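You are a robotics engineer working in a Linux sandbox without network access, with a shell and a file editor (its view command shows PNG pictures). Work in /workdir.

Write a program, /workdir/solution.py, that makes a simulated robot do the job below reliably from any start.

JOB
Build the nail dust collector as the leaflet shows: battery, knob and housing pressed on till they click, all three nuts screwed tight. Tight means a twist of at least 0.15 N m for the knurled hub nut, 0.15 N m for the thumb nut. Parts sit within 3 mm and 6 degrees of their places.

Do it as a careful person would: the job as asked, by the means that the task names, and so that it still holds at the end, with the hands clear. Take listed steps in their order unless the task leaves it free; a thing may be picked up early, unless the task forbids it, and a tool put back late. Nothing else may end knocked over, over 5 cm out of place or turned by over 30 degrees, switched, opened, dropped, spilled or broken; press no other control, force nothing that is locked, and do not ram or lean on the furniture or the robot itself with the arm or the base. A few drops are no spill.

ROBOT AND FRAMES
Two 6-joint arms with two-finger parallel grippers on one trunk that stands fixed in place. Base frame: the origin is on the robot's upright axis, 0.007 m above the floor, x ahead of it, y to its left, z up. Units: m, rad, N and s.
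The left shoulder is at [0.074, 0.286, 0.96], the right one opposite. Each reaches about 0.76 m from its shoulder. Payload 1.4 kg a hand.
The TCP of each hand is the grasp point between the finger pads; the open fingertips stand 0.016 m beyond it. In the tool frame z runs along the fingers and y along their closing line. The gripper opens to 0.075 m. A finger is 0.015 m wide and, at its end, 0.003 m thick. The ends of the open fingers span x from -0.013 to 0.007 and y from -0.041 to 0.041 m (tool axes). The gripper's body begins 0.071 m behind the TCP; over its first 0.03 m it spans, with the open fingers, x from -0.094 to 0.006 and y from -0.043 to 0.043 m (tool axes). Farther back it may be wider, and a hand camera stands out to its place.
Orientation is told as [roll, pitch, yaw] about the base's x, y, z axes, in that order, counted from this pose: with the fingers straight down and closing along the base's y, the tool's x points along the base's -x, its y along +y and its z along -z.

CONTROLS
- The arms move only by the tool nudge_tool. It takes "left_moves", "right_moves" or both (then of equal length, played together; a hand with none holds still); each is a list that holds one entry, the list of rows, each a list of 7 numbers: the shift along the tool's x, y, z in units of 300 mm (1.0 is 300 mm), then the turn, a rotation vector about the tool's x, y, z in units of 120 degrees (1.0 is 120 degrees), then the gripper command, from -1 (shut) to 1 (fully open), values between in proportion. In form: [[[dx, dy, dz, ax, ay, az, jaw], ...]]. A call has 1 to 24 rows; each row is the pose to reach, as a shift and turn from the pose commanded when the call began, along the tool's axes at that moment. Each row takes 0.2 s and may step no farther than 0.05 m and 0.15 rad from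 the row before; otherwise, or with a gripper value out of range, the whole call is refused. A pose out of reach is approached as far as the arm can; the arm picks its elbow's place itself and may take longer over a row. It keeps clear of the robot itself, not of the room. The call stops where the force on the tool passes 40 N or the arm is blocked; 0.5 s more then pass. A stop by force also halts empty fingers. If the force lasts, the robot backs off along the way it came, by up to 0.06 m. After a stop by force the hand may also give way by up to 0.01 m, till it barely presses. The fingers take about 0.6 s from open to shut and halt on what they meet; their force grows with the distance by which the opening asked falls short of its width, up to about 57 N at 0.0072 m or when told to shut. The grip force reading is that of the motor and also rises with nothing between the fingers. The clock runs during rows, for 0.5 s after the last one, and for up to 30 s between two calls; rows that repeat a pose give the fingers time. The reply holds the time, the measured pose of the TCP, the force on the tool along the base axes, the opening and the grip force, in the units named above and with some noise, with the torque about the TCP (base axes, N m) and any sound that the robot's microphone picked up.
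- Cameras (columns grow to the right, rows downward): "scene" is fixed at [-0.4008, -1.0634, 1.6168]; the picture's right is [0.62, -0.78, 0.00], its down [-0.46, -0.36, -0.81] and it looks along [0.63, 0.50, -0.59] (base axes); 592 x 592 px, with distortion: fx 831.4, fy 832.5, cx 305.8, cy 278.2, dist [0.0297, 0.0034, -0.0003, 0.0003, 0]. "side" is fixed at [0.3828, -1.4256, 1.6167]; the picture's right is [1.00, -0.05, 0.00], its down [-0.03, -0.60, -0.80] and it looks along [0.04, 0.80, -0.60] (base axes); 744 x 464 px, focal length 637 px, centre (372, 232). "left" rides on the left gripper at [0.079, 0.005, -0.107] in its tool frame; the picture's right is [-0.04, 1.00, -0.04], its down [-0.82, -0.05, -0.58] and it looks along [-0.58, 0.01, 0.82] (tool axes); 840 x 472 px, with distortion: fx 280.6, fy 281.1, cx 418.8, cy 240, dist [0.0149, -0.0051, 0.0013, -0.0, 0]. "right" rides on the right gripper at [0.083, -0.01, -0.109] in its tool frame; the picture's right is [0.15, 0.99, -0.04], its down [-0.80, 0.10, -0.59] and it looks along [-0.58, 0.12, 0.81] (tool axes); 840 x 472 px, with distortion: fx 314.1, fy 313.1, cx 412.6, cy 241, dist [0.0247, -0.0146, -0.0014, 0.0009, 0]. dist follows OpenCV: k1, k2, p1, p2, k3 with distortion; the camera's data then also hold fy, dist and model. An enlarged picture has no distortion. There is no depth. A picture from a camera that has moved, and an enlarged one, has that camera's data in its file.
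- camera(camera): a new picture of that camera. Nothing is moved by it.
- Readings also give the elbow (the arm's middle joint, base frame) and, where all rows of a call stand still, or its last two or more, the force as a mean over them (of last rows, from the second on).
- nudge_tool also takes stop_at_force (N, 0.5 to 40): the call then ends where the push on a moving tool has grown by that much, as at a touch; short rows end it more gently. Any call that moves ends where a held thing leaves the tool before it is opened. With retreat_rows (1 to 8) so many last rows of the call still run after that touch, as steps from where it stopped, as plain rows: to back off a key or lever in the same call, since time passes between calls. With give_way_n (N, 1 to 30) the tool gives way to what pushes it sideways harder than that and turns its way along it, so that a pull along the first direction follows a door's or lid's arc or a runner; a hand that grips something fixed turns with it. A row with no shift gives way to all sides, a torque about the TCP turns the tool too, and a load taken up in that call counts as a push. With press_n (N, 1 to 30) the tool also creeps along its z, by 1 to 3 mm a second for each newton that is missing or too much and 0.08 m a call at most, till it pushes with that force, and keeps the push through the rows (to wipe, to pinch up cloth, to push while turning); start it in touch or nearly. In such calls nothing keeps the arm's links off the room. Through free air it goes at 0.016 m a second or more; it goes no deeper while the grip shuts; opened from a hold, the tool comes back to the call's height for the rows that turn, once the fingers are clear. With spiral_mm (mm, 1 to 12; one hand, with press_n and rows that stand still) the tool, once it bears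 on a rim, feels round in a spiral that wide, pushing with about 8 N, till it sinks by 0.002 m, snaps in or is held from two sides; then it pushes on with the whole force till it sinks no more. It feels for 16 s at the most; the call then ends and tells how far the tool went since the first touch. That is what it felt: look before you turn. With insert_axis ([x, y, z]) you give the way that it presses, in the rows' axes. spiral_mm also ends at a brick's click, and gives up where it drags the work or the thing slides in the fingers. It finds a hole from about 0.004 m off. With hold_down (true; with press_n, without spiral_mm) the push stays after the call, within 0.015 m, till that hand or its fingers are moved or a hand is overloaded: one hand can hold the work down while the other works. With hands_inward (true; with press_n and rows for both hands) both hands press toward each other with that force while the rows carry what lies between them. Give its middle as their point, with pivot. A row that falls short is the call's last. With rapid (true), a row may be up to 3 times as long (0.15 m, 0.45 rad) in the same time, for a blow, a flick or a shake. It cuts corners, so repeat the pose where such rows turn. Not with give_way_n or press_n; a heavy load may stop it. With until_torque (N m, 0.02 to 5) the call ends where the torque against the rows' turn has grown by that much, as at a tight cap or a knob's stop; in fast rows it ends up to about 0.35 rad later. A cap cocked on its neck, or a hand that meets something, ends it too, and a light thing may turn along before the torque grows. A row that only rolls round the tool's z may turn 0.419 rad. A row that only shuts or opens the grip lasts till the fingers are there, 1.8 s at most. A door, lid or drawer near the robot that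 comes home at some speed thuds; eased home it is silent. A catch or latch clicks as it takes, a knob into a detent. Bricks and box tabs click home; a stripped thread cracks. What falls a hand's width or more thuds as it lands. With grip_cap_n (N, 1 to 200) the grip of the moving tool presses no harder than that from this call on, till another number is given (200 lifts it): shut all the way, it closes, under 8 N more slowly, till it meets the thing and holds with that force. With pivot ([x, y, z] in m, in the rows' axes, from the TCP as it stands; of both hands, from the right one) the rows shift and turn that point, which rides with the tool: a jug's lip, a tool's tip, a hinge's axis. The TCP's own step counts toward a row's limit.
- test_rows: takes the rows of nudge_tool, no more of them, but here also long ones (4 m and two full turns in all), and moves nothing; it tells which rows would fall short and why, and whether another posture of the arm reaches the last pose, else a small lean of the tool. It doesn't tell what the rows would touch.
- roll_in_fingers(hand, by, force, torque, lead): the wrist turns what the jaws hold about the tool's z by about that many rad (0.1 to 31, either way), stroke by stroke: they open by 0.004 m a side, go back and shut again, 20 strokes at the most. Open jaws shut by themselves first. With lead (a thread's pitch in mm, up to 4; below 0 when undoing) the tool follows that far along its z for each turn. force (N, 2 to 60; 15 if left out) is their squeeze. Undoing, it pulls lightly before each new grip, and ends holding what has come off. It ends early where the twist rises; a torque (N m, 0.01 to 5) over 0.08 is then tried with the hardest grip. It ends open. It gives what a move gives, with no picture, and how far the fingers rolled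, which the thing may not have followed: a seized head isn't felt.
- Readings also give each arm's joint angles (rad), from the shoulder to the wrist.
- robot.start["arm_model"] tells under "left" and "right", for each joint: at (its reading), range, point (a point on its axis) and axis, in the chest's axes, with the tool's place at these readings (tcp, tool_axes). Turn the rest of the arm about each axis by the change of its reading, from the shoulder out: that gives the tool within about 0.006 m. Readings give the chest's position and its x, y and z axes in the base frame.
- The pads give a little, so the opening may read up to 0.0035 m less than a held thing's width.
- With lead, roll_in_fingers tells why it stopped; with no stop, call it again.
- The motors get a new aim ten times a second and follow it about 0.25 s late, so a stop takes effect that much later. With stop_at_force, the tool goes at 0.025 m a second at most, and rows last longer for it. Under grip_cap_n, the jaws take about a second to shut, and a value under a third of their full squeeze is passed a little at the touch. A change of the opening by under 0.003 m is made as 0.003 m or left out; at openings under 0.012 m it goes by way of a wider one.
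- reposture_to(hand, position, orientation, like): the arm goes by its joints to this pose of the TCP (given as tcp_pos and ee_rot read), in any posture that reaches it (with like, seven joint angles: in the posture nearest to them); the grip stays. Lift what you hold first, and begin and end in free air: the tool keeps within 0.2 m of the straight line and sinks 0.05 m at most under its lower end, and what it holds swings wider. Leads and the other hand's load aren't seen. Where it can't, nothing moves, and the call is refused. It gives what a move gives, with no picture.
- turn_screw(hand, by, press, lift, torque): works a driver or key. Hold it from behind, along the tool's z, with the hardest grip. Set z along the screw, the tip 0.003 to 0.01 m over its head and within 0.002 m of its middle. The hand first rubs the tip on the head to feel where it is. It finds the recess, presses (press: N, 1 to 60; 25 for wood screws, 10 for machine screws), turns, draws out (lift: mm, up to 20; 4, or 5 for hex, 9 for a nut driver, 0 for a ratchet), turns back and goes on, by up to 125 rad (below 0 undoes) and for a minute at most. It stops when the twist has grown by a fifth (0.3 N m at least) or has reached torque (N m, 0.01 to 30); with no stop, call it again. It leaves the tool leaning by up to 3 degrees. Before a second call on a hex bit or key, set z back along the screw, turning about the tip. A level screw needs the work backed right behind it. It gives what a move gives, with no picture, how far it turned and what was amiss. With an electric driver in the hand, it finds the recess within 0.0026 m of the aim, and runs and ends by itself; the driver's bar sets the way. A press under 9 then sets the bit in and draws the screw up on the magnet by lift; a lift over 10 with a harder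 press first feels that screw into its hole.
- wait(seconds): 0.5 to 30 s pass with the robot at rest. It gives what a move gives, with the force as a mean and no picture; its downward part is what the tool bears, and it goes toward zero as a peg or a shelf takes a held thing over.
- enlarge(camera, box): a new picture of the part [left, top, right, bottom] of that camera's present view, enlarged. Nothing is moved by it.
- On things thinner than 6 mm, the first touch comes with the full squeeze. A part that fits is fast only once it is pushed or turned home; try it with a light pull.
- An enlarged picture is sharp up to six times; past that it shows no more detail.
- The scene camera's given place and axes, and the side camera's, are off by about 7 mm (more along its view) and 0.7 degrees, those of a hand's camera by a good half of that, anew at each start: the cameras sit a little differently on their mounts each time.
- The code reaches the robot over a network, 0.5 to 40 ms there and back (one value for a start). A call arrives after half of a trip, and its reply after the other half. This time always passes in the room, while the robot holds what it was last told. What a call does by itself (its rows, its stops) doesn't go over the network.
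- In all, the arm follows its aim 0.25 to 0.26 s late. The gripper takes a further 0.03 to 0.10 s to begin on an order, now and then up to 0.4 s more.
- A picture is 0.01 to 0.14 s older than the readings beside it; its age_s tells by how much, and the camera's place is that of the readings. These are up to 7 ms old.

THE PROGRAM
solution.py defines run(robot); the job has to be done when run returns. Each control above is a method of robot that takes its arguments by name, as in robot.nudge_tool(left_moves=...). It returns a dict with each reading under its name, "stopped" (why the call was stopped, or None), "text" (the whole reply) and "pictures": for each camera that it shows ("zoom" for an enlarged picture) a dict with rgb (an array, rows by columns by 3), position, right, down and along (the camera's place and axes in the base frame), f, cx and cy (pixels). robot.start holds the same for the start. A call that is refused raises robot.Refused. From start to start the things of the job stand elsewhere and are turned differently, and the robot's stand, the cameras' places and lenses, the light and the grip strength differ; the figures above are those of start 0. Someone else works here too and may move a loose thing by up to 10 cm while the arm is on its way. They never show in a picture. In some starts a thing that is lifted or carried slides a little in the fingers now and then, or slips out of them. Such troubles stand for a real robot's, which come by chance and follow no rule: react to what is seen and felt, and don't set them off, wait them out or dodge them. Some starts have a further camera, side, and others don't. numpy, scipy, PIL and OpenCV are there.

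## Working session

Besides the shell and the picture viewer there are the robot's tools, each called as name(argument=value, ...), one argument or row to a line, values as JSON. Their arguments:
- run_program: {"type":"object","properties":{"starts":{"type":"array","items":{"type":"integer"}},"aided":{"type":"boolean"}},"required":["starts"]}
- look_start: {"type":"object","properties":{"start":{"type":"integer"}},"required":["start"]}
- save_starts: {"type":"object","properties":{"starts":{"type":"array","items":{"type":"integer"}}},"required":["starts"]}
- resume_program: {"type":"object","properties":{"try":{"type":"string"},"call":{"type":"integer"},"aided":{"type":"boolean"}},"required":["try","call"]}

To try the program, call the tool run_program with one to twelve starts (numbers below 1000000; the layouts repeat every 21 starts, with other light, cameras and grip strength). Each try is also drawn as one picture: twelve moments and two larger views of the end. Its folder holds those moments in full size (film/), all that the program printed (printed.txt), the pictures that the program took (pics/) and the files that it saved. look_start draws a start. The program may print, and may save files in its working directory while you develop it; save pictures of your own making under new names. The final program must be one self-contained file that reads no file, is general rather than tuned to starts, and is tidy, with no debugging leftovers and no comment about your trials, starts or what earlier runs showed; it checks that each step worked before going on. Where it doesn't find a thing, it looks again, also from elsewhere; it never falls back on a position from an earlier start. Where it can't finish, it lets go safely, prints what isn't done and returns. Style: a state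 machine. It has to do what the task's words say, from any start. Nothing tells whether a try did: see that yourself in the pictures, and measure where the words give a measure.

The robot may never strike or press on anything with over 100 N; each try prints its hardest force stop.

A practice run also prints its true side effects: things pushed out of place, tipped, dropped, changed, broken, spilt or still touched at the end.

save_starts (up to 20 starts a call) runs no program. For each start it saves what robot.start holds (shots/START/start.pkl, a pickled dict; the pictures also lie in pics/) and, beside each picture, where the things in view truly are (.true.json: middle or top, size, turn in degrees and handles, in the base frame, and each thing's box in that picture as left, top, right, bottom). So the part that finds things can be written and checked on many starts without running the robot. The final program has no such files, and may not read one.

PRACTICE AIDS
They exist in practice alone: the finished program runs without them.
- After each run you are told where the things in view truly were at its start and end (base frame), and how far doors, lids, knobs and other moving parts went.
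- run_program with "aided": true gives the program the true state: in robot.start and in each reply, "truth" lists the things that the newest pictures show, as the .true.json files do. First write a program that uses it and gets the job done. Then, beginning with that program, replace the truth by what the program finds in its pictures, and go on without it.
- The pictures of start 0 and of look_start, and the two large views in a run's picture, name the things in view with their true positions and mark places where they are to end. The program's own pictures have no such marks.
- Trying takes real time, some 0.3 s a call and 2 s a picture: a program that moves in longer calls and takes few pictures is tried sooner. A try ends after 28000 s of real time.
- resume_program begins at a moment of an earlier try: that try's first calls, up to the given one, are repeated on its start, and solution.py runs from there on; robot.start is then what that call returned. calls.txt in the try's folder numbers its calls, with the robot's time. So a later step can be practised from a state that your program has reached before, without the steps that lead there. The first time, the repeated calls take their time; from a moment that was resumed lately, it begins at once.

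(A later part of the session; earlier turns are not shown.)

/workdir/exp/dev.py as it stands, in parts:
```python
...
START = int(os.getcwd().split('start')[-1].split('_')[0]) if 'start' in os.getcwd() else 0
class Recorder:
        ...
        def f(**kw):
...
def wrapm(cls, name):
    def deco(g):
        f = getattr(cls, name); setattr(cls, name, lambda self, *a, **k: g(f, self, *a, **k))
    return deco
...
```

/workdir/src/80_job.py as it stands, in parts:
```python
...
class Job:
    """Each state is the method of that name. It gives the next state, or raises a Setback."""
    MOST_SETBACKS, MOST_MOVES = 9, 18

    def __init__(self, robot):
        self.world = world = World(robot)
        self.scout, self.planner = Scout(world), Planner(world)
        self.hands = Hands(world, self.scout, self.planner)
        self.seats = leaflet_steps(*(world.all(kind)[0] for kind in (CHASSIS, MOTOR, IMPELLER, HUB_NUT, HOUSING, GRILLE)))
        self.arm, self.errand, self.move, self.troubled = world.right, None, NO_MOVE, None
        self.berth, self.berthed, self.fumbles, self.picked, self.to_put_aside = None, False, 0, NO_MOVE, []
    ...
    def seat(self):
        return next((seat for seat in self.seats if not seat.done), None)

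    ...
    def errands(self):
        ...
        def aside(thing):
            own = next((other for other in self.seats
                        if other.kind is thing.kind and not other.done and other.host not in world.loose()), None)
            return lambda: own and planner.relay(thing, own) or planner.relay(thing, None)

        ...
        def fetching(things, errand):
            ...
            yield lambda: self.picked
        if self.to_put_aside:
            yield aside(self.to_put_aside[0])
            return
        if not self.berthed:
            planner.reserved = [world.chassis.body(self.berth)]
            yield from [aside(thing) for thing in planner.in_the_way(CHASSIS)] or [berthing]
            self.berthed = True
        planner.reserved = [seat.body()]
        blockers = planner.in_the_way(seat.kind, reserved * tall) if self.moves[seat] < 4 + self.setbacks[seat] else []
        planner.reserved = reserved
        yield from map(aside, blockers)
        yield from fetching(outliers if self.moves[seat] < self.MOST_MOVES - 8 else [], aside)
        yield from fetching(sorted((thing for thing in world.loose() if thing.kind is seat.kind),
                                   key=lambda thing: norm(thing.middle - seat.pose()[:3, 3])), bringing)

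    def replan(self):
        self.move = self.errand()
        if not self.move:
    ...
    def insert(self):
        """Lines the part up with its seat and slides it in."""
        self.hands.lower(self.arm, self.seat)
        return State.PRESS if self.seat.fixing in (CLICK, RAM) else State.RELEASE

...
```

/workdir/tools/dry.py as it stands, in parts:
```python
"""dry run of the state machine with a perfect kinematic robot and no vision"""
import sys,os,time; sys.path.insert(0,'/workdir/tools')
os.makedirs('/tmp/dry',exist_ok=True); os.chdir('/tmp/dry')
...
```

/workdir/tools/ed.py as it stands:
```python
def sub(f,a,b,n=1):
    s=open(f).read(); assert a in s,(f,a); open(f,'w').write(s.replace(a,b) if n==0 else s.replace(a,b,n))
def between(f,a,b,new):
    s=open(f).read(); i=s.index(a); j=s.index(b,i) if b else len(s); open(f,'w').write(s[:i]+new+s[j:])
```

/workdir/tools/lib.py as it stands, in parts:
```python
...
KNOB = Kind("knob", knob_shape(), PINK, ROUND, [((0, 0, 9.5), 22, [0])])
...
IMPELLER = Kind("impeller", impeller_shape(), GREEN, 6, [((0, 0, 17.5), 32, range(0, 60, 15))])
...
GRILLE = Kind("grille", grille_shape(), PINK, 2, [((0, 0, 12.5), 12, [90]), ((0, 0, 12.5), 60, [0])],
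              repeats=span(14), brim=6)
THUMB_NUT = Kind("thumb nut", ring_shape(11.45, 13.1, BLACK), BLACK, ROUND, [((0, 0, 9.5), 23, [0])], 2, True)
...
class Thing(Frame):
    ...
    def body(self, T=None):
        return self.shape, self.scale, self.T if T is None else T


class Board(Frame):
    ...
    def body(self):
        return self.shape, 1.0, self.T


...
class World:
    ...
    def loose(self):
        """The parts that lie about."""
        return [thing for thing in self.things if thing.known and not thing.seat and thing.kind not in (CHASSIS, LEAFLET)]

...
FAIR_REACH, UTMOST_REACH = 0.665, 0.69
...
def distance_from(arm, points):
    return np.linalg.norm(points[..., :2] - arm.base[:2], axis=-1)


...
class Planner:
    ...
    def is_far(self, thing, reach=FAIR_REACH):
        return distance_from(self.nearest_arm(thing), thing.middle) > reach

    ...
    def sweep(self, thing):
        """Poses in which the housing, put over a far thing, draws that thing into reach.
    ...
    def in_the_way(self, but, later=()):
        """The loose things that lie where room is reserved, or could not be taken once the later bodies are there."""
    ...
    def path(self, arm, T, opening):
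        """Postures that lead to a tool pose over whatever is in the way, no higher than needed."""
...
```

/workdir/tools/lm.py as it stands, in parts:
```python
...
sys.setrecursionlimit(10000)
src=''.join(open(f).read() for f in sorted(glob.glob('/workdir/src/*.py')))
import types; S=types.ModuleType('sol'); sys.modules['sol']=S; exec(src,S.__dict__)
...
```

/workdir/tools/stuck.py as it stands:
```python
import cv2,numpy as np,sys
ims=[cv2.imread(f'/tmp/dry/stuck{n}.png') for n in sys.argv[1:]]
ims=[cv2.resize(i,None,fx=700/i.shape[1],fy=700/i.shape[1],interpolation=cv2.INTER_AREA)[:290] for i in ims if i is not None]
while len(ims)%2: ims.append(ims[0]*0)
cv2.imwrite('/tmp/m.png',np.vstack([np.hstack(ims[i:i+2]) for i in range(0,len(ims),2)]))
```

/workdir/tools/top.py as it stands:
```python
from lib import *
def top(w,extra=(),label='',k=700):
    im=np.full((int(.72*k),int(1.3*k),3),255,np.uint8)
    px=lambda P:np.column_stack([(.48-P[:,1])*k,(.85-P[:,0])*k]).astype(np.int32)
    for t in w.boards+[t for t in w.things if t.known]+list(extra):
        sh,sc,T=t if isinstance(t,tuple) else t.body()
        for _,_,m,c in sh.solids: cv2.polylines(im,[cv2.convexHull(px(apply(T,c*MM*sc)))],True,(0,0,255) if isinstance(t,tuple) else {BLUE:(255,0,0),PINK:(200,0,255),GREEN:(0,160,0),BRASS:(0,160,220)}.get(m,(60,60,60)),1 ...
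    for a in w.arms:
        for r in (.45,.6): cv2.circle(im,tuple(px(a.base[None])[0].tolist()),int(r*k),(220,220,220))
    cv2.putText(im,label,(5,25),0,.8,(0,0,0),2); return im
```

```bash
J=/tmp/bash_jobs.1000/fc65d0810b86; ls $J; cat $J/rc $J/stdout $J/stderr 2>/dev/null | cut -c1-170; pgrep -af dry.py
```

```text
pid
rc
stderr
stdout
waiter
0
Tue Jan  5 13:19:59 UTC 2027
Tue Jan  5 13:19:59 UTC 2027
2106 moves 19 cpu 18 r 0.505->0.505  battR impeR housR grilR
2117 moves 22 cpu 20 r 0.505->0.505 (253, -0.9) battR dampL dampL dampL impeR housL grilR
UNCOVER: no impeller is in sight and in reach
2120 moves 15 cpu 43 r 0.505->0.447 (17, -0.4) knobR dampR chasR battR dampR dampR dampL motoR
UNCOVER: no hub nut is in sight and in reach
2126 moves 19 cpu 128 r 0.552->0.552 (279, -0.0) battR dampL filtR filtR housR housR grilR housL housR housR nutR
UNCOVER: no filter is in sight and in reach
2321 moves 18 cpu 30 r 0.540->0.449 (275, -0.8) battR dampL dampL housR housR grilR grilR
UNCOVER: no thumb nut is in sight and in reach
2329 moves 31 cpu 60 r 0.540->0.466  motoR chasR battR battR dampL dampL nutR filtR filtR filtR motoR housR housR grilR housR housR grilR
2339 moves 30 cpu 53 r 0.556->0.465 (569, -0.1) knobR nutR chasR battR dampL dampL filtR filtR filtR filtR filtR housR housR grilR grilR
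UNCOVER: no damper is in sight and in reach
2347 moves 12 cpu 28 r 0.556->0.472 (33, -3.3) impeL motoR chasR filtR knobR battR filtR
UNCOVER: no thumb nut is in sight and in reach
2350 moves 29 cpu 115 r 0.556->0.472  motoR chasR battR battR dampL impeL dampL filtR motoR housR housR grilR housL grilR nutR
UNCOVER: no damper is in sight and in reach
2397 moves 11 cpu 59 r 0.528->0.432  filtR chasR battR dampR housL housR
2403 moves 23 cpu 16 r 0.528->0.528 (258, -0.0) battR dampR dampL dampL impeR housL grilR grilR
2411 moves 23 cpu 20 r 0.528->0.528 (464, -0.2) battR battR dampL dampL dampL impeR housL grilR
2104 moves 21 cpu 18 r 0.505->0.505 (424, -0.2) battR dampR dampL housR impeR grilR
2109 moves 24 cpu 23 r 0.505->0.494 (279, -0.6) battR dampR dampL housL housL dampL impeR housR grilR
2137 moves 30 cpu 39 r 0.552->0.461 (372, -1.0) impeR motoR chasR filtR knobR battR dampL housR dampL filtR housR housR dampR grilR grilR
2119 moves 23 cpu 21 r 0.505->0.505 (397, -1.2) battR dampR dampL dampL nutR impeR housL grilR
2315 moves 28 cpu 38 r 0.540->0.540 (474, -1.1) battR battR dampL nutR filtR housR housR grilR housR housR nutR grilR grilR
2327 moves 34 cpu 51 r 0.540->0.466 (631, -0.3) knobR nutR dampL chasR battR battR dampL dampL dampL filtR filtR filtR housR housR grilR housR housR n
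2336 moves 30 cpu 36 r 0.556->0.458 (364, -0.8) motoR dampR chasR battR battR dampL nutR nutR filtR housR housR grilR grilR grilR filtR
2340 moves 23 cpu 21 r 0.556->0.465 (404, -1.1) battR nutR chasR dampR dampL dampL impeL grilR
2348 moves 31 cpu 33 r 0.556->0.466 (412, -0.7) knobR nutR dampL chasR battR battR dampL dampL dampL housR housR grilR housR housR nutR grilR
2394 moves 20 cpu 17 r 0.528->0.528 (417, -0.0) battR dampL housR dampL grilR
2400 moves 24 cpu 20 r 0.528->0.472 (479, -0.4) knobR nutR chasR battR dampL impeR impeL housL grilR
2407 moves 19 cpu 16 r 0.528->0.475 (398, -0.4) chasR battR impeR grilR

real	9m51.830s
user	15m3.539s
sys	0m11.253s
```

```bash
cd /workdir && python tools/stuck.py 2126 2321 2329 2347 2350 2397; for n in 2339 2321 2126 2329; do echo == $n; grep "STATE carry" /tmp/dry/$n/my.txt | grep -v seat | sed 's/.*carry//' | tail -12; done
```

```text
== 2339
 battery battery right cost 7.9 [ 486.3 -270. ] r 0.41 tilt 21 w 33
 damper damper left cost 6.3 [400.  75.] r 0.55 tilt 41 w 12
 damper damper left cost 3.9 [370.  75.] r 0.31 tilt 7 w 12
 motor filter right cost 10.8 [625. -30.] r 0.62 tilt 28 w 32
 motor filter right cost 4.4 [ 595. -315.] r 0.63 tilt 28 w 32
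 motor filter right cost 11.5 [640. -90.] r 0.54 tilt 28 w 32
 motor filter right cost 5.1 [ 625. -285.] r 0.62 tilt 28 w 32
 motor filter right cost 12.4 [ 565. -270.] r 0.57 tilt 14 w 32
 motor housing right cost 3.2 [ 732.6 -426.6] r 0.74 tilt 70 w 24
 motor housing right cost 16.8 [385. 105.] r 0.62 tilt 70 w 24
 motor grille right cost 7.0 [ 655. -420.] r 0.65 tilt 44 w 59
 filter grille right cost 9.3 [415. 150.] r 0.47 tilt 35 w 59
== 2321
 battery battery right cost 6.7 [ 504.1 -416.5] r 0.38 tilt 44 w 32
 damper damper left cost 4.8 [340. 135.] r 0.23 tilt 7 w 11
 damper damper left cost 6.0 [340. 135.] r 0.29 tilt 7 w 11
 motor housing right cost 1.8 [ 737.4 -463. ] r 0.70 tilt 55 w 4
 motor housing right cost 16.4 [340. 180.] r 0.62 tilt 55 w 4
 motor grille right cost 7.8 [ 565. -435.] r 0.65 tilt 41 w 11
 filter grille right cost 7.0 [385. 105.] r 0.46 tilt 14 w 57
== 2126
 battery battery right cost 11.8 [ 549.1 -416.5] r 0.58 tilt 41 w 33
 damper damper left cost 12.3 [385. 105.] r 0.39 tilt 35 w 11
 motor filter right cost 4.8 [ 595. -375.] r 0.67 tilt 46 w 3
 motor filter right cost 12.6 [ 520. -360.] r 0.54 tilt 21 w 3
 motor housing right cost 2.4 [ 770.3 -515.5] r 0.65 tilt 60 w 4
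 motor housing right cost 8.5 [460. 105.] r 0.62 tilt 60 w 4
 motor grille right cost 5.7 [ 655. -480.] r 0.65 tilt 41 w 12
 motor housing left cost 6.5 [445. 150.] r 0.45 tilt 7 w 8
 motor housing right cost 1.4 [ 641.4 -601.8] r 0.59 tilt 40 w 23
 motor housing right cost 9.3 [460. 105.] r 0.62 tilt 42 w 23
 motor thumb nut right cost 5.1 [ 535. -540.] r 0.67 tilt 44 w 22
== 2329
 damper damper left cost 5.8 [355. 105.] r 0.39 tilt 0 w 12
 motor thumb nut right cost 4.9 [ 535. -330.] r 0.67 tilt 46 w 22
 motor filter right cost 11.7 [640. -45.] r 0.62 tilt 35 w 31
 motor filter right cost 9.5 [ 640. -270.] r 0.63 tilt 28 w 31
 motor filter right cost 13.1 [385.  75.] r 0.58 tilt 21 w 31
 motor motor right cost 13.5 [ 535. -435.] r 0.55 tilt 21 w 33
 motor housing right cost 2.2 [ 768.8 -392.1] r 0.67 tilt 60 w 4
 motor housing right cost 15.2 [475. 195.] r 0.61 tilt 60 w 4
 motor grille right cost 6.2 [ 670. -315.] r 0.64 tilt 44 w 59
 motor housing right cost 1.2 [678.5 -89.2] r 0.65 tilt 55 w 4
 motor housing right cost 16.1 [475. 195.] r 0.64 tilt 45 w 4
 filter grille right cost 9.7 [ 625. -405.] r 0.47 tilt 35 w 59
```

View /tmp/m.png

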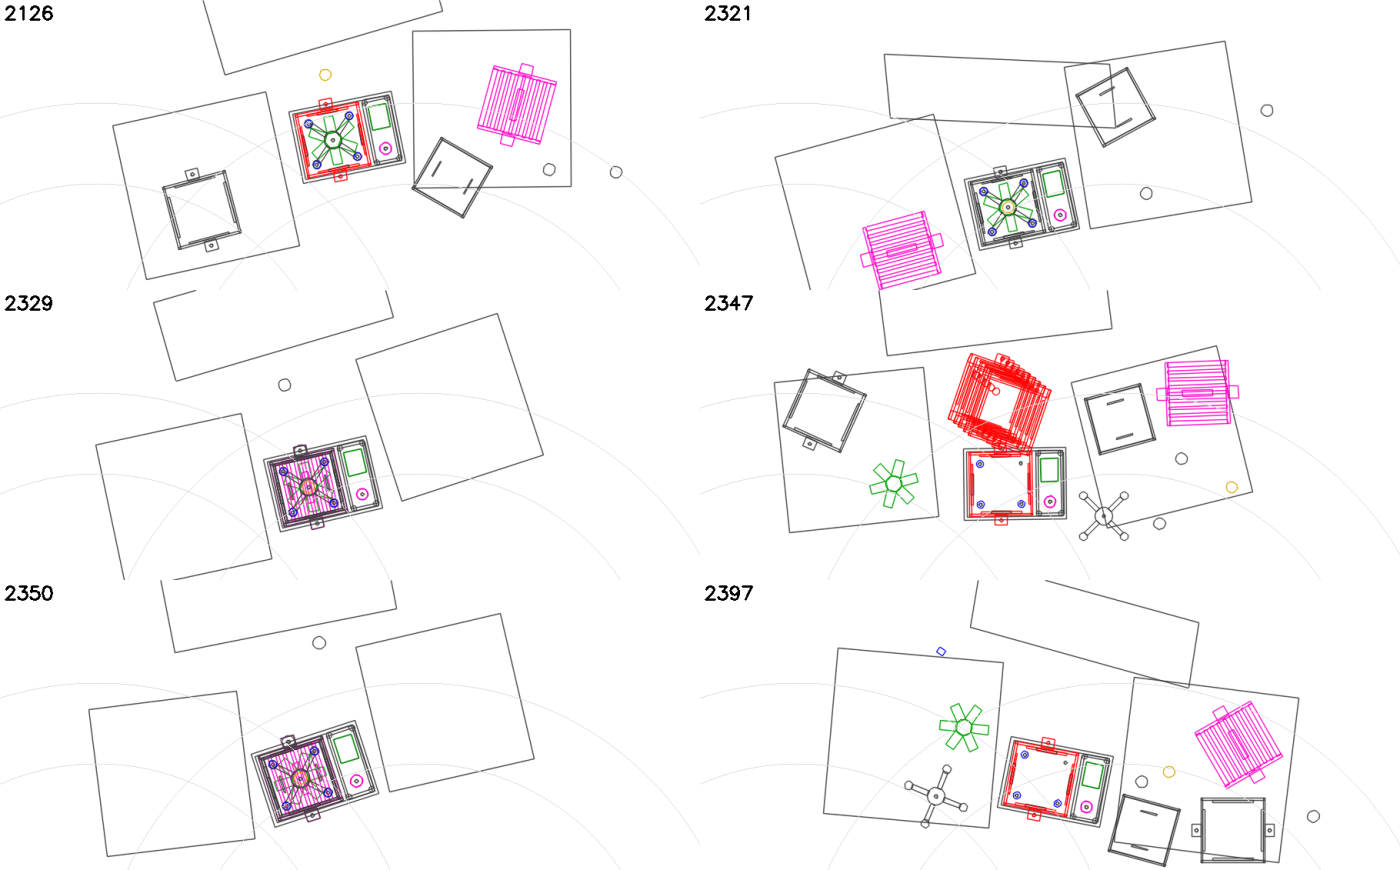

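```bash
cd /workdir && cat > /tmp/e.py <<'E'
import sys; sys.path.insert(0,'/workdir/tools')
from ed import *
import os; os.chdir('/workdir/src')
between('80_job.py',"        planner.reserved = [seat.body()]\n","        yield from fetching(sorted(","""        yield from fetching(outliers if self.moves[seat] < self.MOST_MOVES - 8 else [], aside)
        planner.reserved = [seat.body()]
        blockers = planner.in_the_way(seat.kind, reserved * tall)
        planner.reserved = reserved
        yield from (aside(thing) for thing in blockers if len(thing.stops) < 3 + self.setbacks[seat])
""")
sub('80_job.py',"MOST_SETBACKS, MOST_MOVES = 9, 18","MOST_SETBACKS, MOST_MOVES = 9, 24")
E
python /tmp/e.py; cat > exp/inj2.py <<'E'
SHORT = {389: 0.62, 379: 0.60, 388: 0.62, 392: 0.62, 398: 0.63, 397: 0.575}
if START in SHORT:
    FAIR_REACH = SHORT[START]; UTMOST_REACH = FAIR_REACH + 0.012
    Planner.is_far.__defaults__ = (FAIR_REACH,)
    @wrapm(Planner, 'cheapest')
    def _(f, self, arm, thing, goals, onward, best, *a, **k):
        if not arm.load and thing.kind in (GRILLE, IMPELLER, THUMB_NUT, KNOB) and not thing.stops and not thing.raked and distance_from(arm, thing.middle) > UTMOST_REACH and self.world.housing in self.world.loose() and self.sweep(thing): return best
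        return f(self, arm, thing, goals, onward, best, *a, **k)
E
./b exp/dev.py exp/inj2.py; time ./drl $(seq 0 20) 21 26 30 32 40 41
```

```text
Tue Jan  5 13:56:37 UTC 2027
1 moves 25 cpu 19 r 0.552->0.461 (270, -0.8) motoR knobR chasR battR dampL dampL housL grilR grilR filtR
3 moves 21 cpu 24 r 0.471->0.471 (151, -0.7) battR dampL housL dampL dampR grilR
5 moves 19 cpu 13 r 0.497->0.497 (229, -0.8) battR dampL nutR grilR
7 moves 23 cpu 18 r 0.518->0.446 (402, -1.1) nutR chasR battR dampL dampL impeL housL grilR
9 moves 19 cpu 15 r 0.526->0.526 (349, -1.2) battR dampR dampL grilR
11 moves 22 cpu 17 r 0.556->0.459 (450, -0.2) chasR battR dampL grilR filtR grilR nutR
13 moves 18 cpu 13 r 0.450->0.450 (385, -0.5) battR housL grilR
15 moves 17 cpu 13 r 0.539->0.539  battR grilR
17 moves 23 cpu 19 r 0.488->0.488 (275, -0.7) battR dampL dampL dampL motoL impeR housL grilR
19 moves 22 cpu 16 r 0.457->0.457 (382, -1.2) battR dampR dampL housL grilR grilR nutR
21 moves 30 cpu 25 r 0.513->0.430 (551, -0.3) motoR battR nutR nutR chasR dampR dampL impeR housR housR dampR nutR nutR grilR nutR
30 moves 20 cpu 15 r 0.527->0.527 (250, -0.7) battR dampR dampL dampL grilR
40 moves 20 cpu 17 r 0.451->0.451 (418, -0.3) battR dampL housL grilR grilR
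0 moves 26 cpu 22 r 0.505->0.430 (322, -1.0) motoR nutR chasR battR dampR dampL impeR housR housR dampR grilR
2 moves 18 cpu 14 r 0.447->0.447 (195, -0.7) battR housL grilR
4 moves 19 cpu 14 r 0.426->0.426 (339, -1.1) battR dampL housL grilR
6 moves 21 cpu 15 r 0.503->0.503 (374, -1.2) battR dampL dampL impeL housL grilR
8 moves 20 cpu 16 r 0.398->0.398 (415, -0.4) battR dampR motoL housL grilR
10 moves 25 cpu 20 r 0.540->0.439 (290, -0.7) motoR chasR filtR knobR battR dampL filtR grilR grilR nutR
12 moves 19 cpu 12 r 0.448->0.448 (398, -0.1) battR dampL dampL grilR
14 moves 23 cpu 19 r 0.528->0.528 (103, -3.3) battR dampL dampL impeR housL grilR grilR filtR
16 moves 19 cpu 13 r 0.436->0.436 (406, -0.1) battR dampL housL grilR
18 moves 19 cpu 15 r 0.589->0.479 (227, -0.9) knobR chasR battR grilR
20 moves 22 cpu 15 r 0.484->0.484 (444, -0.3) battR dampL dampL dampL impeR housL grilR
26 moves 19 cpu 12 r 0.486->0.486 (402, -0.0) battR dampL nutR grilR
32 moves 23 cpu 18 r 0.560->0.472 (394, -1.2) chasR battR dampL grilR filtR grilR filtL nutR
41 moves 22 cpu 16 r 0.485->0.485 (443, -0.5) battR dampL dampR dampL impeR housL grilR
real	3m45.832s
user	7m16.347s
sys	0m5.087s
```

run_program(
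  starts=[389,379,388,392,398,397,399,410],
  aided=true,
)

```text
start 389: the program ran to its end; ended at 1817 s after 1458 calls; force stops 0; side effects: none; picture: runs/045_start389/film.png
truly, at the start (base frame, m): collector chassis middle [0.573, -0.085, 0.758], turned -83.0 degrees; fan damper middle [0.326, 0.274, 0.75], turned -91.0 degrees; fan damper middle [0.348, 0.212, 0.75], turned 20.0 degrees; fan damper middle [0.369, 0.07, 0.75], turned -178.0 degrees; fan damper middle [0.392, 0.309, 0.75], turned -44.0 degrees; fan motor middle [0.453, 0.075, 0.768], turned 72.0 degrees; impeller middle [0.572, 0.09, 0.753], turned -117.0 degrees; pleated filter middle [0.646, -0.285, 0.757], turned 112.0 degrees; top grille middle [0.717, -0.463, 0.753], turned -113.0 degrees; battery pack middle [0.434, -0.274, 0.761], turned -158.0 degrees; speed knob middle [0.543, -0.225, 0.752], turned 124.0 degrees; knurled hub nut middle [0.466, -0.472, 0.75], turned -4.0 degrees; fan housing middle [0.551, 0.25, 0.789], turned 30.0 degrees; thumb nut middle [0.615, -0.565, 0.743], turned -5.0 degrees; thumb nut middle [0.481, -0.328, 0.751], turned 49.0 degrees; fan board middle [0.485, 0.177, 0.74], turned -80.0 degrees
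truly, at the end (base frame, m): collector chassis middle [0.465, -0.094, 0.758], turned -83.0 degrees; fan damper middle [0.427, -0.111, 0.754], turned -96.0 degrees; fan damper middle [0.496, -0.022, 0.754], turned -15.0 degrees; fan damper middle [0.417, -0.033, 0.754], turned -164.0 degrees; fan damper middle [0.506, -0.1, 0.754], turned -61.0 degrees; fan motor middle [0.462, -0.067, 0.782], turned 7.0 degrees; impeller middle [0.461, -0.067, 0.786], turned -129.0 degrees; pleated filter middle [0.462, -0.067, 0.824], turned 97.0 degrees; top grille middle [0.462, -0.067, 0.831], turned -83.0 degrees; battery pack middle [0.499, -0.157, 0.776], turned -83.0 degrees; speed knob middle [0.439, -0.165, 0.778], turned 155.0 degrees; knurled hub nut middle [0.462, -0.067, 0.801], turned -98.0 degrees; fan housing middle [0.462, -0.067, 0.793], turned 97.0 degrees; thumb nut middle [0.392, -0.076, 0.832], turned -117.0 degrees; thumb nut middle [0.531, -0.058, 0.832], turned -84.0 degrees; fan board middle [0.485, 0.178, 0.74], turned -80.0 degrees
GRASP: no way to go on with this part
GRASP: no way to go on with this part
INSERT: the filter did not go into its seat
SCREW: the fingers missed the thumb nut
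The dust collector is built.

start 379: the program ran to its end; ended at 1936 s after 1668 calls; force stops 0; side effects: none; picture: runs/045_start379/film.png
truly, at the start (base frame, m): collector chassis middle [0.595, -0.165, 0.769], turned -85.0 degrees; fan damper middle [0.39, 0.033, 0.762], turned 138.0 degrees; fan damper middle [0.34, 0.22, 0.754], turned -130.0 degrees; fan damper middle [0.469, 0.363, 0.754], turned 167.0 degrees; fan damper middle [0.405, 0.273, 0.754], turned -132.0 degrees; fan motor middle [0.452, -0.219, 0.771], turned -13.0 degrees; impeller middle [0.483, 0.04, 0.765], turned 70.0 degrees; pleated filter middle [0.671, -0.353, 0.769], turned 91.0 degrees; top grille middle [0.677, -0.501, 0.765], turned 12.0 degrees; battery pack middle [0.415, -0.33, 0.77], turned -173.0 degrees; speed knob middle [0.424, -0.111, 0.756], turned -150.0 degrees; knurled hub nut middle [0.504, -0.584, 0.762], turned -157.0 degrees; fan housing middle [0.567, 0.185, 0.8], turned -80.0 degrees; thumb nut middle [0.593, -0.627, 0.755], turned 60.0 degrees; thumb nut middle [0.459, -0.5, 0.763], turned -103.0 degrees; fan board middle [0.534, 0.112, 0.752], turned -84.0 degrees
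truly, at the end (base frame, m): collector chassis middle [0.501, -0.167, 0.769], turned -86.0 degrees; fan damper middle [0.458, -0.105, 0.765], turned 141.0 degrees; fan damper middle [0.535, -0.099, 0.765], turned 176.0 degrees; fan damper middle [0.54, -0.176, 0.765], turned 128.0 degrees; fan damper middle [0.464, -0.181, 0.765], turned -100.0 degrees; fan motor middle [0.499, -0.141, 0.793], turned 3.0 degrees; impeller middle [0.499, -0.14, 0.796], turned 63.0 degrees; pleated filter middle [0.499, -0.14, 0.833], turned 94.0 degrees; top grille middle [0.499, -0.141, 0.839], turned 94.0 degrees; battery pack middle [0.53, -0.23, 0.787], turned -86.0 degrees; speed knob middle [0.471, -0.234, 0.789], turned -127.0 degrees; knurled hub nut middle [0.499, -0.141, 0.81], turned 139.0 degrees; fan housing middle [0.499, -0.14, 0.803], turned -86.0 degrees; thumb nut middle [0.567, -0.136, 0.841], turned -37.0 degrees; thumb nut middle [0.432, -0.145, 0.841], turned 143.0 degrees; fan board middle [0.534, 0.112, 0.752], turned -84.0 degrees
CARRY: the right arm was stopped: stopped in row 7 (right hand): the held thing left the tool; the commanded pose is now the measured one
CARRY: the right arm was stopped: stopped in row 17 (right hand): the held thing left the tool; the commanded pose is now the measured one
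The dust collector is built.

start 388: the program ran to its end; ended at 627 s after 566 calls; force stops 0; side effects: none; picture: runs/045_start388/film.png
truly, at the start (base frame, m): collector chassis middle [0.561, -0.099, 0.769], turned -79.0 degrees; fan damper middle [0.35, 0.127, 0.761], turned 117.0 degrees; fan damper middle [0.317, 0.209, 0.761], turned 166.0 degrees; fan damper middle [0.393, 0.234, 0.761], turned -152.0 degrees; fan damper middle [0.453, 0.054, 0.761], turned -109.0 degrees; fan motor middle [0.431, -0.123, 0.77], turned 92.0 degrees; impeller middle [0.497, 0.108, 0.764], turned -131.0 degrees; pleated filter middle [0.572, -0.3, 0.768], turned 41.0 degrees; top grille middle [0.681, -0.494, 0.763], turned -7.0 degrees; battery pack middle [0.429, -0.287, 0.772], turned 20.0 degrees; speed knob middle [0.734, -0.324, 0.756], turned 129.0 degrees; knurled hub nut middle [0.451, -0.603, 0.754], turned -62.0 degrees; fan housing middle [0.506, 0.247, 0.798], turned 88.0 degrees; thumb nut middle [0.544, -0.516, 0.759], turned -85.0 degrees; thumb nut middle [0.491, -0.462, 0.762], turned -76.0 degrees; fan board middle [0.464, 0.163, 0.752], turned -75.0 degrees
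truly, at the end (base frame, m): collector chassis middle [0.457, -0.123, 0.769], turned -79.0 degrees; fan damper middle [0.482, -0.053, 0.765], turned 93.0 degrees; fan damper middle [0.422, -0.141, 0.765], turned 120.0 degrees; fan damper middle [0.496, -0.127, 0.765], turned 125.0 degrees; fan damper middle [0.408, -0.067, 0.765], turned -148.0 degrees; fan motor middle [0.473, -0.377, 0.778], turned 30.0 degrees; impeller middle [0.497, 0.108, 0.764], turned -131.0 degrees; pleated filter middle [0.609, -0.107, 0.76], turned 15.0 degrees; top grille middle [0.602, -0.495, 0.764], turned 0.0 degrees; battery pack middle [0.493, -0.182, 0.786], turned 101.0 degrees; speed knob middle [0.435, -0.193, 0.788], turned -162.0 degrees; knurled hub nut middle [0.451, -0.603, 0.754], turned -62.0 degrees; fan housing middle [0.613, 0.568, 0.807], turned 18.0 degrees; thumb nut middle [0.593, -0.337, 0.762], turned -39.0 degrees; thumb nut middle [0.532, -0.274, 0.762], turned -69.0 degrees; fan board middle [0.464, 0.163, 0.752], turned -75.0 degrees
SET_DOWN: the housing has turned between the fingers
SET_DOWN: the housing has turned between the fingers
SET_DOWN: the housing has turned between the fingers
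RECOVER: nothing bears the housing
SET_DOWN: the housing has turned between the fingers
Not done: motor put in place; impeller put in place; hub nut screwed tight; housing put in place; grille used crosswise to press the housing home; filter put in place; grille put in place; thumb nut screwed tight; thumb nut screwed tight.

start 392: the program ran to its end; ended at 1692 s after 1301 calls; force stops 0; side effects: none; picture: runs/045_start392/film.png
truly, at the start (base frame, m): collector chassis middle [0.577, -0.194, 0.769], turned -98.0 degrees; fan damper middle [0.539, 0.193, 0.76], turned -123.0 degrees; fan damper middle [0.479, 0.087, 0.76], turned -177.0 degrees; fan damper middle [0.409, 0.131, 0.753], turned 85.0 degrees; fan damper middle [0.433, 0.107, 0.76], turned -92.0 degrees; fan motor middle [0.454, -0.084, 0.776], turned -17.0 degrees; impeller middle [0.655, -0.006, 0.763], turned -130.0 degrees; pleated filter middle [0.616, -0.442, 0.767], turned -18.0 degrees; top grille middle [0.582, -0.598, 0.763], turned 54.0 degrees; battery pack middle [0.42, -0.322, 0.772], turned -143.0 degrees; speed knob middle [0.431, -0.2, 0.755], turned -107.0 degrees; knurled hub nut middle [0.457, -0.496, 0.76], turned 73.0 degrees; fan housing middle [0.678, 0.133, 0.8], turned -90.0 degrees; thumb nut middle [0.326, -0.537, 0.753], turned -4.0 degrees; thumb nut middle [0.362, -0.635, 0.753], turned 34.0 degrees; fan board middle [0.561, 0.081, 0.75], turned -96.0 degrees
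truly, at the end (base frame, m): collector chassis middle [0.577, -0.192, 0.769], turned -99.0 degrees; fan damper middle [0.548, -0.117, 0.764], turned 159.0 degrees; fan damper middle [0.615, -0.21, 0.764], turned 1.0 degrees; fan damper middle [0.628, -0.13, 0.764], turned -114.0 degrees; fan motor middle [0.581, -0.164, 0.794], turned -10.0 degrees; impeller middle [0.581, -0.164, 0.797], turned -161.0 degrees; pleated filter middle [0.581, -0.164, 0.836], turned 81.0 degrees; top grille middle [0.581, -0.165, 0.843], turned 81.0 degrees; battery pack middle [0.591, -0.264, 0.787], turned 80.0 degrees; speed knob middle [0.529, -0.254, 0.789], turned -102.0 degrees; knurled hub nut middle [0.581, -0.164, 0.813], turned -41.0 degrees; fan housing middle [0.581, -0.164, 0.805], turned -99.0 degrees; thumb nut middle [0.51, -0.153, 0.845], turned -121.0 degrees; thumb nut middle [0.652, -0.175, 0.845], turned -70.0 degrees; filter board middle [0.507, -0.466, 0.75], turned -96.0 degrees
APPROACH: the damper is not where it was expected
The dust collector is built.

start 398: the program ran to its end; ended at 1529 s after 1350 calls; force stops 0; side effects: none; picture: runs/045_start398/film.png
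truly, at the start (base frame, m): collector chassis middle [0.535, -0.209, 0.764], turned -85.0 degrees; fan damper middle [0.538, 0.107, 0.755], turned -119.0 degrees; fan damper middle [0.469, 0.153, 0.755], turned 83.0 degrees; fan damper middle [0.58, 0.251, 0.747], turned -54.0 degrees; fan damper middle [0.431, -0.101, 0.747], turned 143.0 degrees; fan motor middle [0.518, -0.005, 0.774], turned -30.0 degrees; impeller middle [0.665, -0.008, 0.759], turned -63.0 degrees; pleated filter middle [0.448, -0.392, 0.763], turned 12.0 degrees; top grille middle [0.493, -0.554, 0.759], turned 21.0 degrees; battery pack middle [0.337, -0.339, 0.767], turned 158.0 degrees; speed knob middle [0.385, -0.185, 0.75], turned -105.0 degrees; knurled hub nut middle [0.315, -0.561, 0.756], turned 81.0 degrees; fan housing middle [0.718, 0.104, 0.795], turned -95.0 degrees; thumb nut middle [0.278, -0.471, 0.748], turned -5.0 degrees; thumb nut middle [0.36, -0.519, 0.756], turned -96.0 degrees; filter board middle [0.462, -0.482, 0.746], turned -95.0 degrees
truly, at the end (base frame, m): collector chassis middle [0.535, -0.209, 0.764], turned -85.0 degrees; fan damper middle [0.569, -0.138, 0.759], turned -137.0 degrees; fan damper middle [0.496, -0.226, 0.759], turned 81.0 degrees; fan damper middle [0.576, -0.217, 0.759], turned -80.0 degrees; fan damper middle [0.488, -0.145, 0.759], turned 148.0 degrees; fan motor middle [0.543, -0.191, 0.789], turned -12.0 degrees; impeller middle [0.543, -0.19, 0.792], turned -146.0 degrees; pleated filter middle [0.448, -0.392, 0.763], turned 12.0 degrees; top grille middle [0.493, -0.555, 0.759], turned 21.0 degrees; battery pack middle [0.567, -0.275, 0.782], turned -85.0 degrees; speed knob middle [0.505, -0.281, 0.784], turned -98.0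 degrees; knurled hub nut middle [0.542, -0.188, 0.807], turned 88.0 degrees; fan housing middle [0.524, 0.007, 0.795], turned -166.0 degrees; thumb nut middle [0.278, -0.471, 0.748], turned -5.0 degrees; thumb nut middle [0.36, -0.519, 0.756], turned -96.0 degrees; filter board middle [0.462, -0.482, 0.746], turned -95.0 degrees
SET_DOWN: the battery has turned between the fingers
GRASP: the hand did not get to the housing
CHECK: the impeller does not sit in its place
INSERT: the impeller did not go into its seat
INSERT: the housing has turned between the fingers
INSERT: the housing could not be lined up
INSERT: the housing could not be lined up
INSERT: the housing has turned between the fingers
INSERT: the housing could not be lined up
Not done: housing put in place; grille used crosswise to press the housing home; filter put in place; grille put in place; thumb nut screwed tight; thumb nut screwed tight.

start 397: the program ran to its end; ended at 1799 s after 1416 calls; force stops 0; side effects: none; picture: runs/045_start397/film.png
truly, at the start (base frame, m): collector chassis middle [0.507, -0.207, 0.752], turned -93.0 degrees; fan damper middle [0.34, 0.068, 0.744], turned -16.0 degrees; fan damper middle [0.362, 0.105, 0.744], turned 15.0 degrees; fan damper middle [0.644, -0.12, 0.736], turned 107.0 degrees; fan damper middle [0.52, 0.247, 0.736], turned -138.0 degrees; fan motor middle [0.374, -0.274, 0.753], turned -179.0 degrees; impeller middle [0.566, -0.024, 0.747], turned 89.0 degrees; pleated filter middle [0.575, -0.395, 0.751], turned 169.0 degrees; top grille middle [0.626, -0.546, 0.747], turned -172.0 degrees; battery pack middle [0.39, -0.432, 0.755], turned 84.0 degrees; speed knob middle [0.323, -0.447, 0.739], turned -74.0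 degrees; knurled hub nut middle [0.338, -0.609, 0.737], turned 118.0 degrees; fan housing middle [0.532, 0.109, 0.781], turned -176.0 degrees; thumb nut middle [0.659, -0.265, 0.737], turned -177.0 degrees; thumb nut middle [0.486, -0.693, 0.737], turned 93.0 degrees; filter board middle [0.505, -0.473, 0.735], turned -88.0 degrees
truly, at the end (base frame, m): collector chassis middle [0.416, 0.027, 0.76], turned -90.0 degrees; fan damper middle [0.378, 0.016, 0.755], turned -22.0 degrees; fan damper middle [0.454, 0.092, 0.755], turned -12.0 degrees; fan damper middle [0.453, 0.016, 0.755], turned 85.0 degrees; fan damper middle [0.378, 0.092, 0.755], turned -153.0 degrees; fan motor middle [0.416, 0.054, 0.783], turned 179.0 degrees; impeller middle [0.416, 0.053, 0.786], turned 74.0 degrees; pleated filter middle [0.417, 0.054, 0.822], turned 90.0 degrees; top grille middle [0.417, 0.054, 0.828], turned -90.0 degrees; battery pack middle [0.44, -0.037, 0.777], turned 90.0 degrees; speed knob middle [0.382, -0.036, 0.779], turned -46.0 degrees; knurled hub nut middle [0.416, 0.054, 0.8], turned 50.0 degrees; fan housing middle [0.416, 0.054, 0.793], turned 90.0 degrees; thumb nut middle [0.349, 0.053, 0.83], turned 49.0 degrees; thumb nut middle [0.483, 0.054, 0.83], turned 28.0 degrees; filter board middle [0.505, -0.473, 0.735], turned -88.0 degrees
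CARRY: the right arm was stopped: stopped in row 10 (right hand): the held thing left the tool; the commanded pose is now the measured one
CARRY: the right arm was stopped: stopped in row 6 (right hand): the held thing left the tool; the commanded pose is now the measured one
The dust collector is built.

start 399: the program ran to its end; ended at 1602 s after 1224 calls; force stops 0; side effects: none; picture: runs/045_start399/film.png
truly, at the start (base frame, m): collector chassis middle [0.565, -0.288, 0.754], turned -107.0 degrees; fan damper middle [0.756, -0.055, 0.739], turned -82.0 degrees; fan damper middle [0.556, 0.006, 0.746], turned -6.0 degrees; fan damper middle [0.554, 0.148, 0.739], turned -147.0 degrees; fan damper middle [0.421, -0.034, 0.739], turned -46.0 degrees; fan motor middle [0.448, -0.166, 0.76], turned 7.0 degrees; impeller middle [0.632, -0.132, 0.749], turned 14.0 degrees; pleated filter middle [0.545, -0.539, 0.753], turned 84.0 degrees; top grille middle [0.481, -0.704, 0.749], turned 137.0 degrees; battery pack middle [0.378, -0.294, 0.75], turned 25.0 degrees; speed knob middle [0.327, -0.73, 0.741], turned 180.0 degrees; knurled hub nut middle [0.431, -0.337, 0.739], turned -26.0 degrees; fan housing middle [0.661, 0.008, 0.784], turned 86.0 degrees; thumb nut middle [0.334, -0.645, 0.747], turned -168.0 degrees; thumb nut middle [0.35, -0.396, 0.739], turned 42.0 degrees; fan board middle [0.592, -0.03, 0.737], turned -106.0 degrees
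truly, at the end (base frame, m): collector chassis middle [0.484, -0.285, 0.754], turned -97.0 degrees; fan damper middle [0.521, -0.301, 0.75], turned -88.0 degrees; fan damper middle [0.53, -0.224, 0.75], turned -47.0 degrees; fan damper middle [0.444, -0.292, 0.75], turned -174.0 degrees; fan damper middle [0.453, -0.215, 0.75], turned -63.0 degrees; fan motor middle [0.487, -0.258, 0.778], turned -8.0 degrees; impeller middle [0.487, -0.258, 0.781], turned 6.0 degrees; pleated filter middle [0.487, -0.258, 0.818], turned 83.0 degrees; top grille middle [0.488, -0.259, 0.825], turned 83.0 degrees; battery pack middle [0.501, -0.353, 0.772], turned 83.0 degrees; speed knob middle [0.442, -0.346, 0.774], turned 148.0 degrees; knurled hub nut middle [0.487, -0.258, 0.796], turned 177.0 degrees; fan housing middle [0.487, -0.258, 0.788], turned 83.0 degrees; thumb nut middle [0.555, -0.266, 0.826], turned 46.0 degrees; thumb nut middle [0.419, -0.25, 0.826], turned -104.0 degrees
The dust collector is built.

start 410: the program ran to its end; ended at 1442 s after 1070 calls; force stops 0; side effects: none; picture: runs/045_start410/film.png
truly, at the start (base frame, m): collector chassis middle [0.573, -0.085, 0.758], turned -83.0 degrees; fan damper middle [0.326, 0.274, 0.75], turned -91.0 degrees; fan damper middle [0.348, 0.212, 0.75], turned 20.0 degrees; fan damper middle [0.369, 0.07, 0.75], turned -178.0 degrees; fan damper middle [0.392, 0.309, 0.75], turned -44.0 degrees; fan motor middle [0.453, 0.075, 0.768], turned 72.0 degrees; impeller middle [0.572, 0.09, 0.753], turned -117.0 degrees; pleated filter middle [0.646, -0.285, 0.757], turned 112.0 degrees; top grille middle [0.717, -0.463, 0.753], turned -113.0 degrees; battery pack middle [0.434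, -0.274, 0.761], turned -158.0 degrees; speed knob middle [0.543, -0.225, 0.752], turned 124.0 degrees; knurled hub nut middle [0.466, -0.472, 0.75], turned -4.0 degrees; fan housing middle [0.551, 0.25, 0.789], turned 30.0 degrees; thumb nut middle [0.615, -0.565, 0.743], turned -5.0 degrees; thumb nut middle [0.481, -0.328, 0.751], turned 49.0 degrees; filter board middle [0.592, -0.358, 0.74], turned -85.0 degrees
truly, at the end (base frame, m): collector chassis middle [0.466, -0.094, 0.758], turned -84.0 degrees; fan damper middle [0.428, -0.11, 0.754], turned -120.0 degrees; fan damper middle [0.498, -0.022, 0.754], turned -8.0 degrees; fan damper middle [0.419, -0.031, 0.754], turned -157.0 degrees; fan damper middle [0.507, -0.101, 0.754], turned -67.0 degrees; fan motor middle [0.463, -0.066, 0.782], turned 6.0 degrees; impeller middle [0.463, -0.066, 0.786], turned -161.0 degrees; pleated filter middle [0.463, -0.067, 0.824], turned 96.0 degrees; top grille middle [0.464, -0.067, 0.831], turned -84.0 degrees; battery pack middle [0.499, -0.158, 0.776], turned -84.0 degrees; speed knob middle [0.438, -0.165, 0.778], turned 139.0 degrees; knurled hub nut middle [0.463, -0.066, 0.801], turned -91.0 degrees; fan housing middle [0.463, -0.066, 0.793], turned -84.0 degrees; thumb nut middle [0.394, -0.074, 0.832], turned -114.0 degrees; thumb nut middle [0.533, -0.059, 0.832], turned -88.0 degrees; fan board middle [0.485, 0.177, 0.74], turned -80.0 degrees
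The dust collector is built.
```

```bash
cd /workdir && grep -n "STATE approach\|STATE carry\|SETBACK\|STATE rake" runs/045_start388/my.txt | tail -26 | cut -d: -f2- | cut -c1-130; echo; grep -n "STATE approach\|STATE carry\|SETBACK\|STATE rake" runs/045_start398/my.txt | tail -36 | cut -d: -f2- | cut -c1-130
```

```text
[289 p121 301s] STATE carry damper damper right cost 0.9 seat r 0.52 tilt 13 w 11
[307 p129 314s] STATE approach damper damper left cost 3.6 [385.  45.] r 0.27 tilt 7 w 13
[319 p133 332s] STATE carry damper damper left cost 3.8 [385.  45.] r 0.27 tilt 6 w 12
[327 p135 340s] STATE approach damper damper right cost 0.2 seat r 0.47 tilt 7 w 13
[340 p139 359s] STATE carry damper damper right cost 0.7 seat r 0.48 tilt 6 w 12
[366 p151 379s] STATE approach damper damper left cost 5.6 [385.  45.] r 0.34 tilt 21 w 13
[378 p155 395s] STATE carry damper damper left cost 5.2 [385.  45.] r 0.34 tilt 20 w 11
[386 p157 404s] STATE approach damper damper right cost 0.7 seat r 0.47 tilt 7 w 13
[400 p161 426s] STATE carry damper damper right cost 1.6 seat r 0.48 tilt 6 w 12
[416 p168 439s] STATE approach motor thumb nut right cost 3.6 [ 535. -270.] r 0.47 tilt 7 w 22
[428 p173 456s] STATE carry motor thumb nut right cost 4.5 [ 535. -270.] r 0.46 tilt 7 w 19
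[440 p175 467s] STATE approach motor thumb nut right cost 5.9 [ 595. -330.] r 0.54 tilt 15 w 22
[450 p179 482s] STATE carry motor thumb nut right cost 6.1 [ 595. -330.] r 0.53 tilt 15 w 19
[461 p181 494s] STATE approach motor housing right cost 5.6 [ 689.1 -490.6] r 0.71 tilt 50 w 4
[472 p185 510s] STATE carry motor housing right cost 1.5 [ 689.4 -491.1] r 0.71 tilt 51 w 7
[474 p185 518s] STATE rake motor
[487 p187 534s] STATE carry motor housing right cost 15.7 [370. 105.] r 0.55 tilt 45 w 7
[490 p188 541s] SETBACK set_down the housing has turned between the fingers
[494 p188 549s] STATE carry motor housing right cost 15.0 [370. 105.] r 0.52 tilt 63 w 7
[496 p189 550s] SETBACK set_down the housing has turned between the fingers
[513 p202 558s] STATE carry motor housing right cost 15.0 [370. 105.] r 0.52 tilt 64 w 7
[515 p203 561s] SETBACK set_down the housing has turned between the fingers
[543 p203 587s] SETBACK recover nothing bears the housing
[547 p203 595s] STATE carry motor housing right cost 15.1 [370. 105.] r 0.51 tilt 74 w 7
[549 p204 597s] SETBACK set_down the housing has turned between the fingers
[550 p204 598s] STATE carry motor housing right cost 5.4 [507.8 256.2] r 0.53 tilt 52 w 4

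[488 p188 585s] STATE carry motor housing left cost 15.9 [520. 165.] r 0.68 tilt 34 w 23
[499 p190 597s] STATE approach motor housing right cost 5.3 [669.6  -1.9] r 0.65 tilt 50 w 4
[515 p196 624s] STATE carry motor housing right cost 1.6 [670.4  -1.7] r 0.65 tilt 50 w 7
[516 p196 626s] STATE rake motor
[529 p198 642s] STATE carry motor housing right cost 18.7 [520. 165.] r 0.57 tilt 48 w 7
[541 p200 657s] STATE approach motor impeller right cost 12.6 [580.   0.] r 0.60 tilt 35 w 32
[551 p204 667s] STATE carry motor impeller right cost 12.2 [595. -15.] r 0.59 tilt 35 w 29
[562 p206 679s] STATE approach motor impeller right cost 12.3 [580.   0.] r 0.58 tilt 32 w 32
[572 p210 688s] STATE carry motor impeller right cost 11.7 [580.   0.] r 0.58 tilt 33 w 30
[583 p212 701s] STATE approach motor motor right cost 0.6 seat r 0.34 tilt 14 w 34
[595 p217 713s] STATE carry motor motor right cost 0.4 seat r 0.34 tilt 14 w 34
[619 p228 733s] STATE approach impeller impeller right cost 4.4 seat r 0.58 tilt 28 w 32
[629 p232 744s] STATE carry impeller impeller right cost 3.3 seat r 0.58 tilt 28 w 30
[659 p246 771s] SETBACK check the impeller does not sit in its place
[663 p246 780s] STATE approach impeller impeller right cost 1.1 seat r 0.50 tilt 6 w 32
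[673 p250 790s] STATE carry impeller impeller right cost 1.3 seat r 0.50 tilt 6 w 30
[874 p384 926s] SETBACK insert the impeller did not go into its seat
[887 p394 931s] STATE carry impeller impeller right cost 1.7 seat r 0.50 tilt 16 w 30
[949 p426 983s] STATE approach hub nut hub nut right cost 1.5 seat r 0.37 tilt 13 w 22
[959 p430 995s] STATE carry hub nut hub nut right cost 2.5 seat r 0.37 tilt 13 w 20
[1179 p489 1326s] STATE approach housing housing right cost 5.6 seat r 0.64 tilt 28 w 8
[1189 p493 1339s] STATE carry housing housing right cost 4.1 seat r 0.63 tilt 27 w 8
[1193 p495 1345s] SETBACK insert the housing has turned between the fingers
[1196 p495 1350s] STATE carry housing housing right cost 3.4 seat r 0.51 tilt 32 w 8
[1220 p503 1380s] SETBACK insert the housing could not be lined up
[1231 p511 1384s] STATE carry housing housing right cost 6.7 [535.  30.] r 0.51 tilt 28 w 8
[1242 p513 1398s] STATE approach housing housing right cost 1.3 seat r 0.58 tilt 14 w 8
[1254 p518 1409s] STATE carry housing housing right cost 0.5 seat r 0.58 tilt 13 w 8
[1278 p526 1438s] SETBACK insert the housing could not be lined up
[1281 p526 1442s] STATE carry housing housing right cost 0.5 seat r 0.50 tilt 16 w 8
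[1288 p529 1450s] SETBACK insert the housing has turned between the fingers
[1291 p529 1455s] STATE carry housing housing right cost 12.4 [520.  15.] r 0.49 tilt 10 w 7
[1302 p531 1468s] STATE approach housing housing right cost 1.3 seat r 0.56 tilt 16 w 8
[1315 p536 1484s] STATE carry housing housing right cost 0.6 seat r 0.56 tilt 17 w 8
[1335 p544 1506s] SETBACK insert the housing could not be lined up
[1336 p544 1508s] STATE carry housing housing right cost 1.0 [525.  19.] r 0.50 tilt 17 w 8
```

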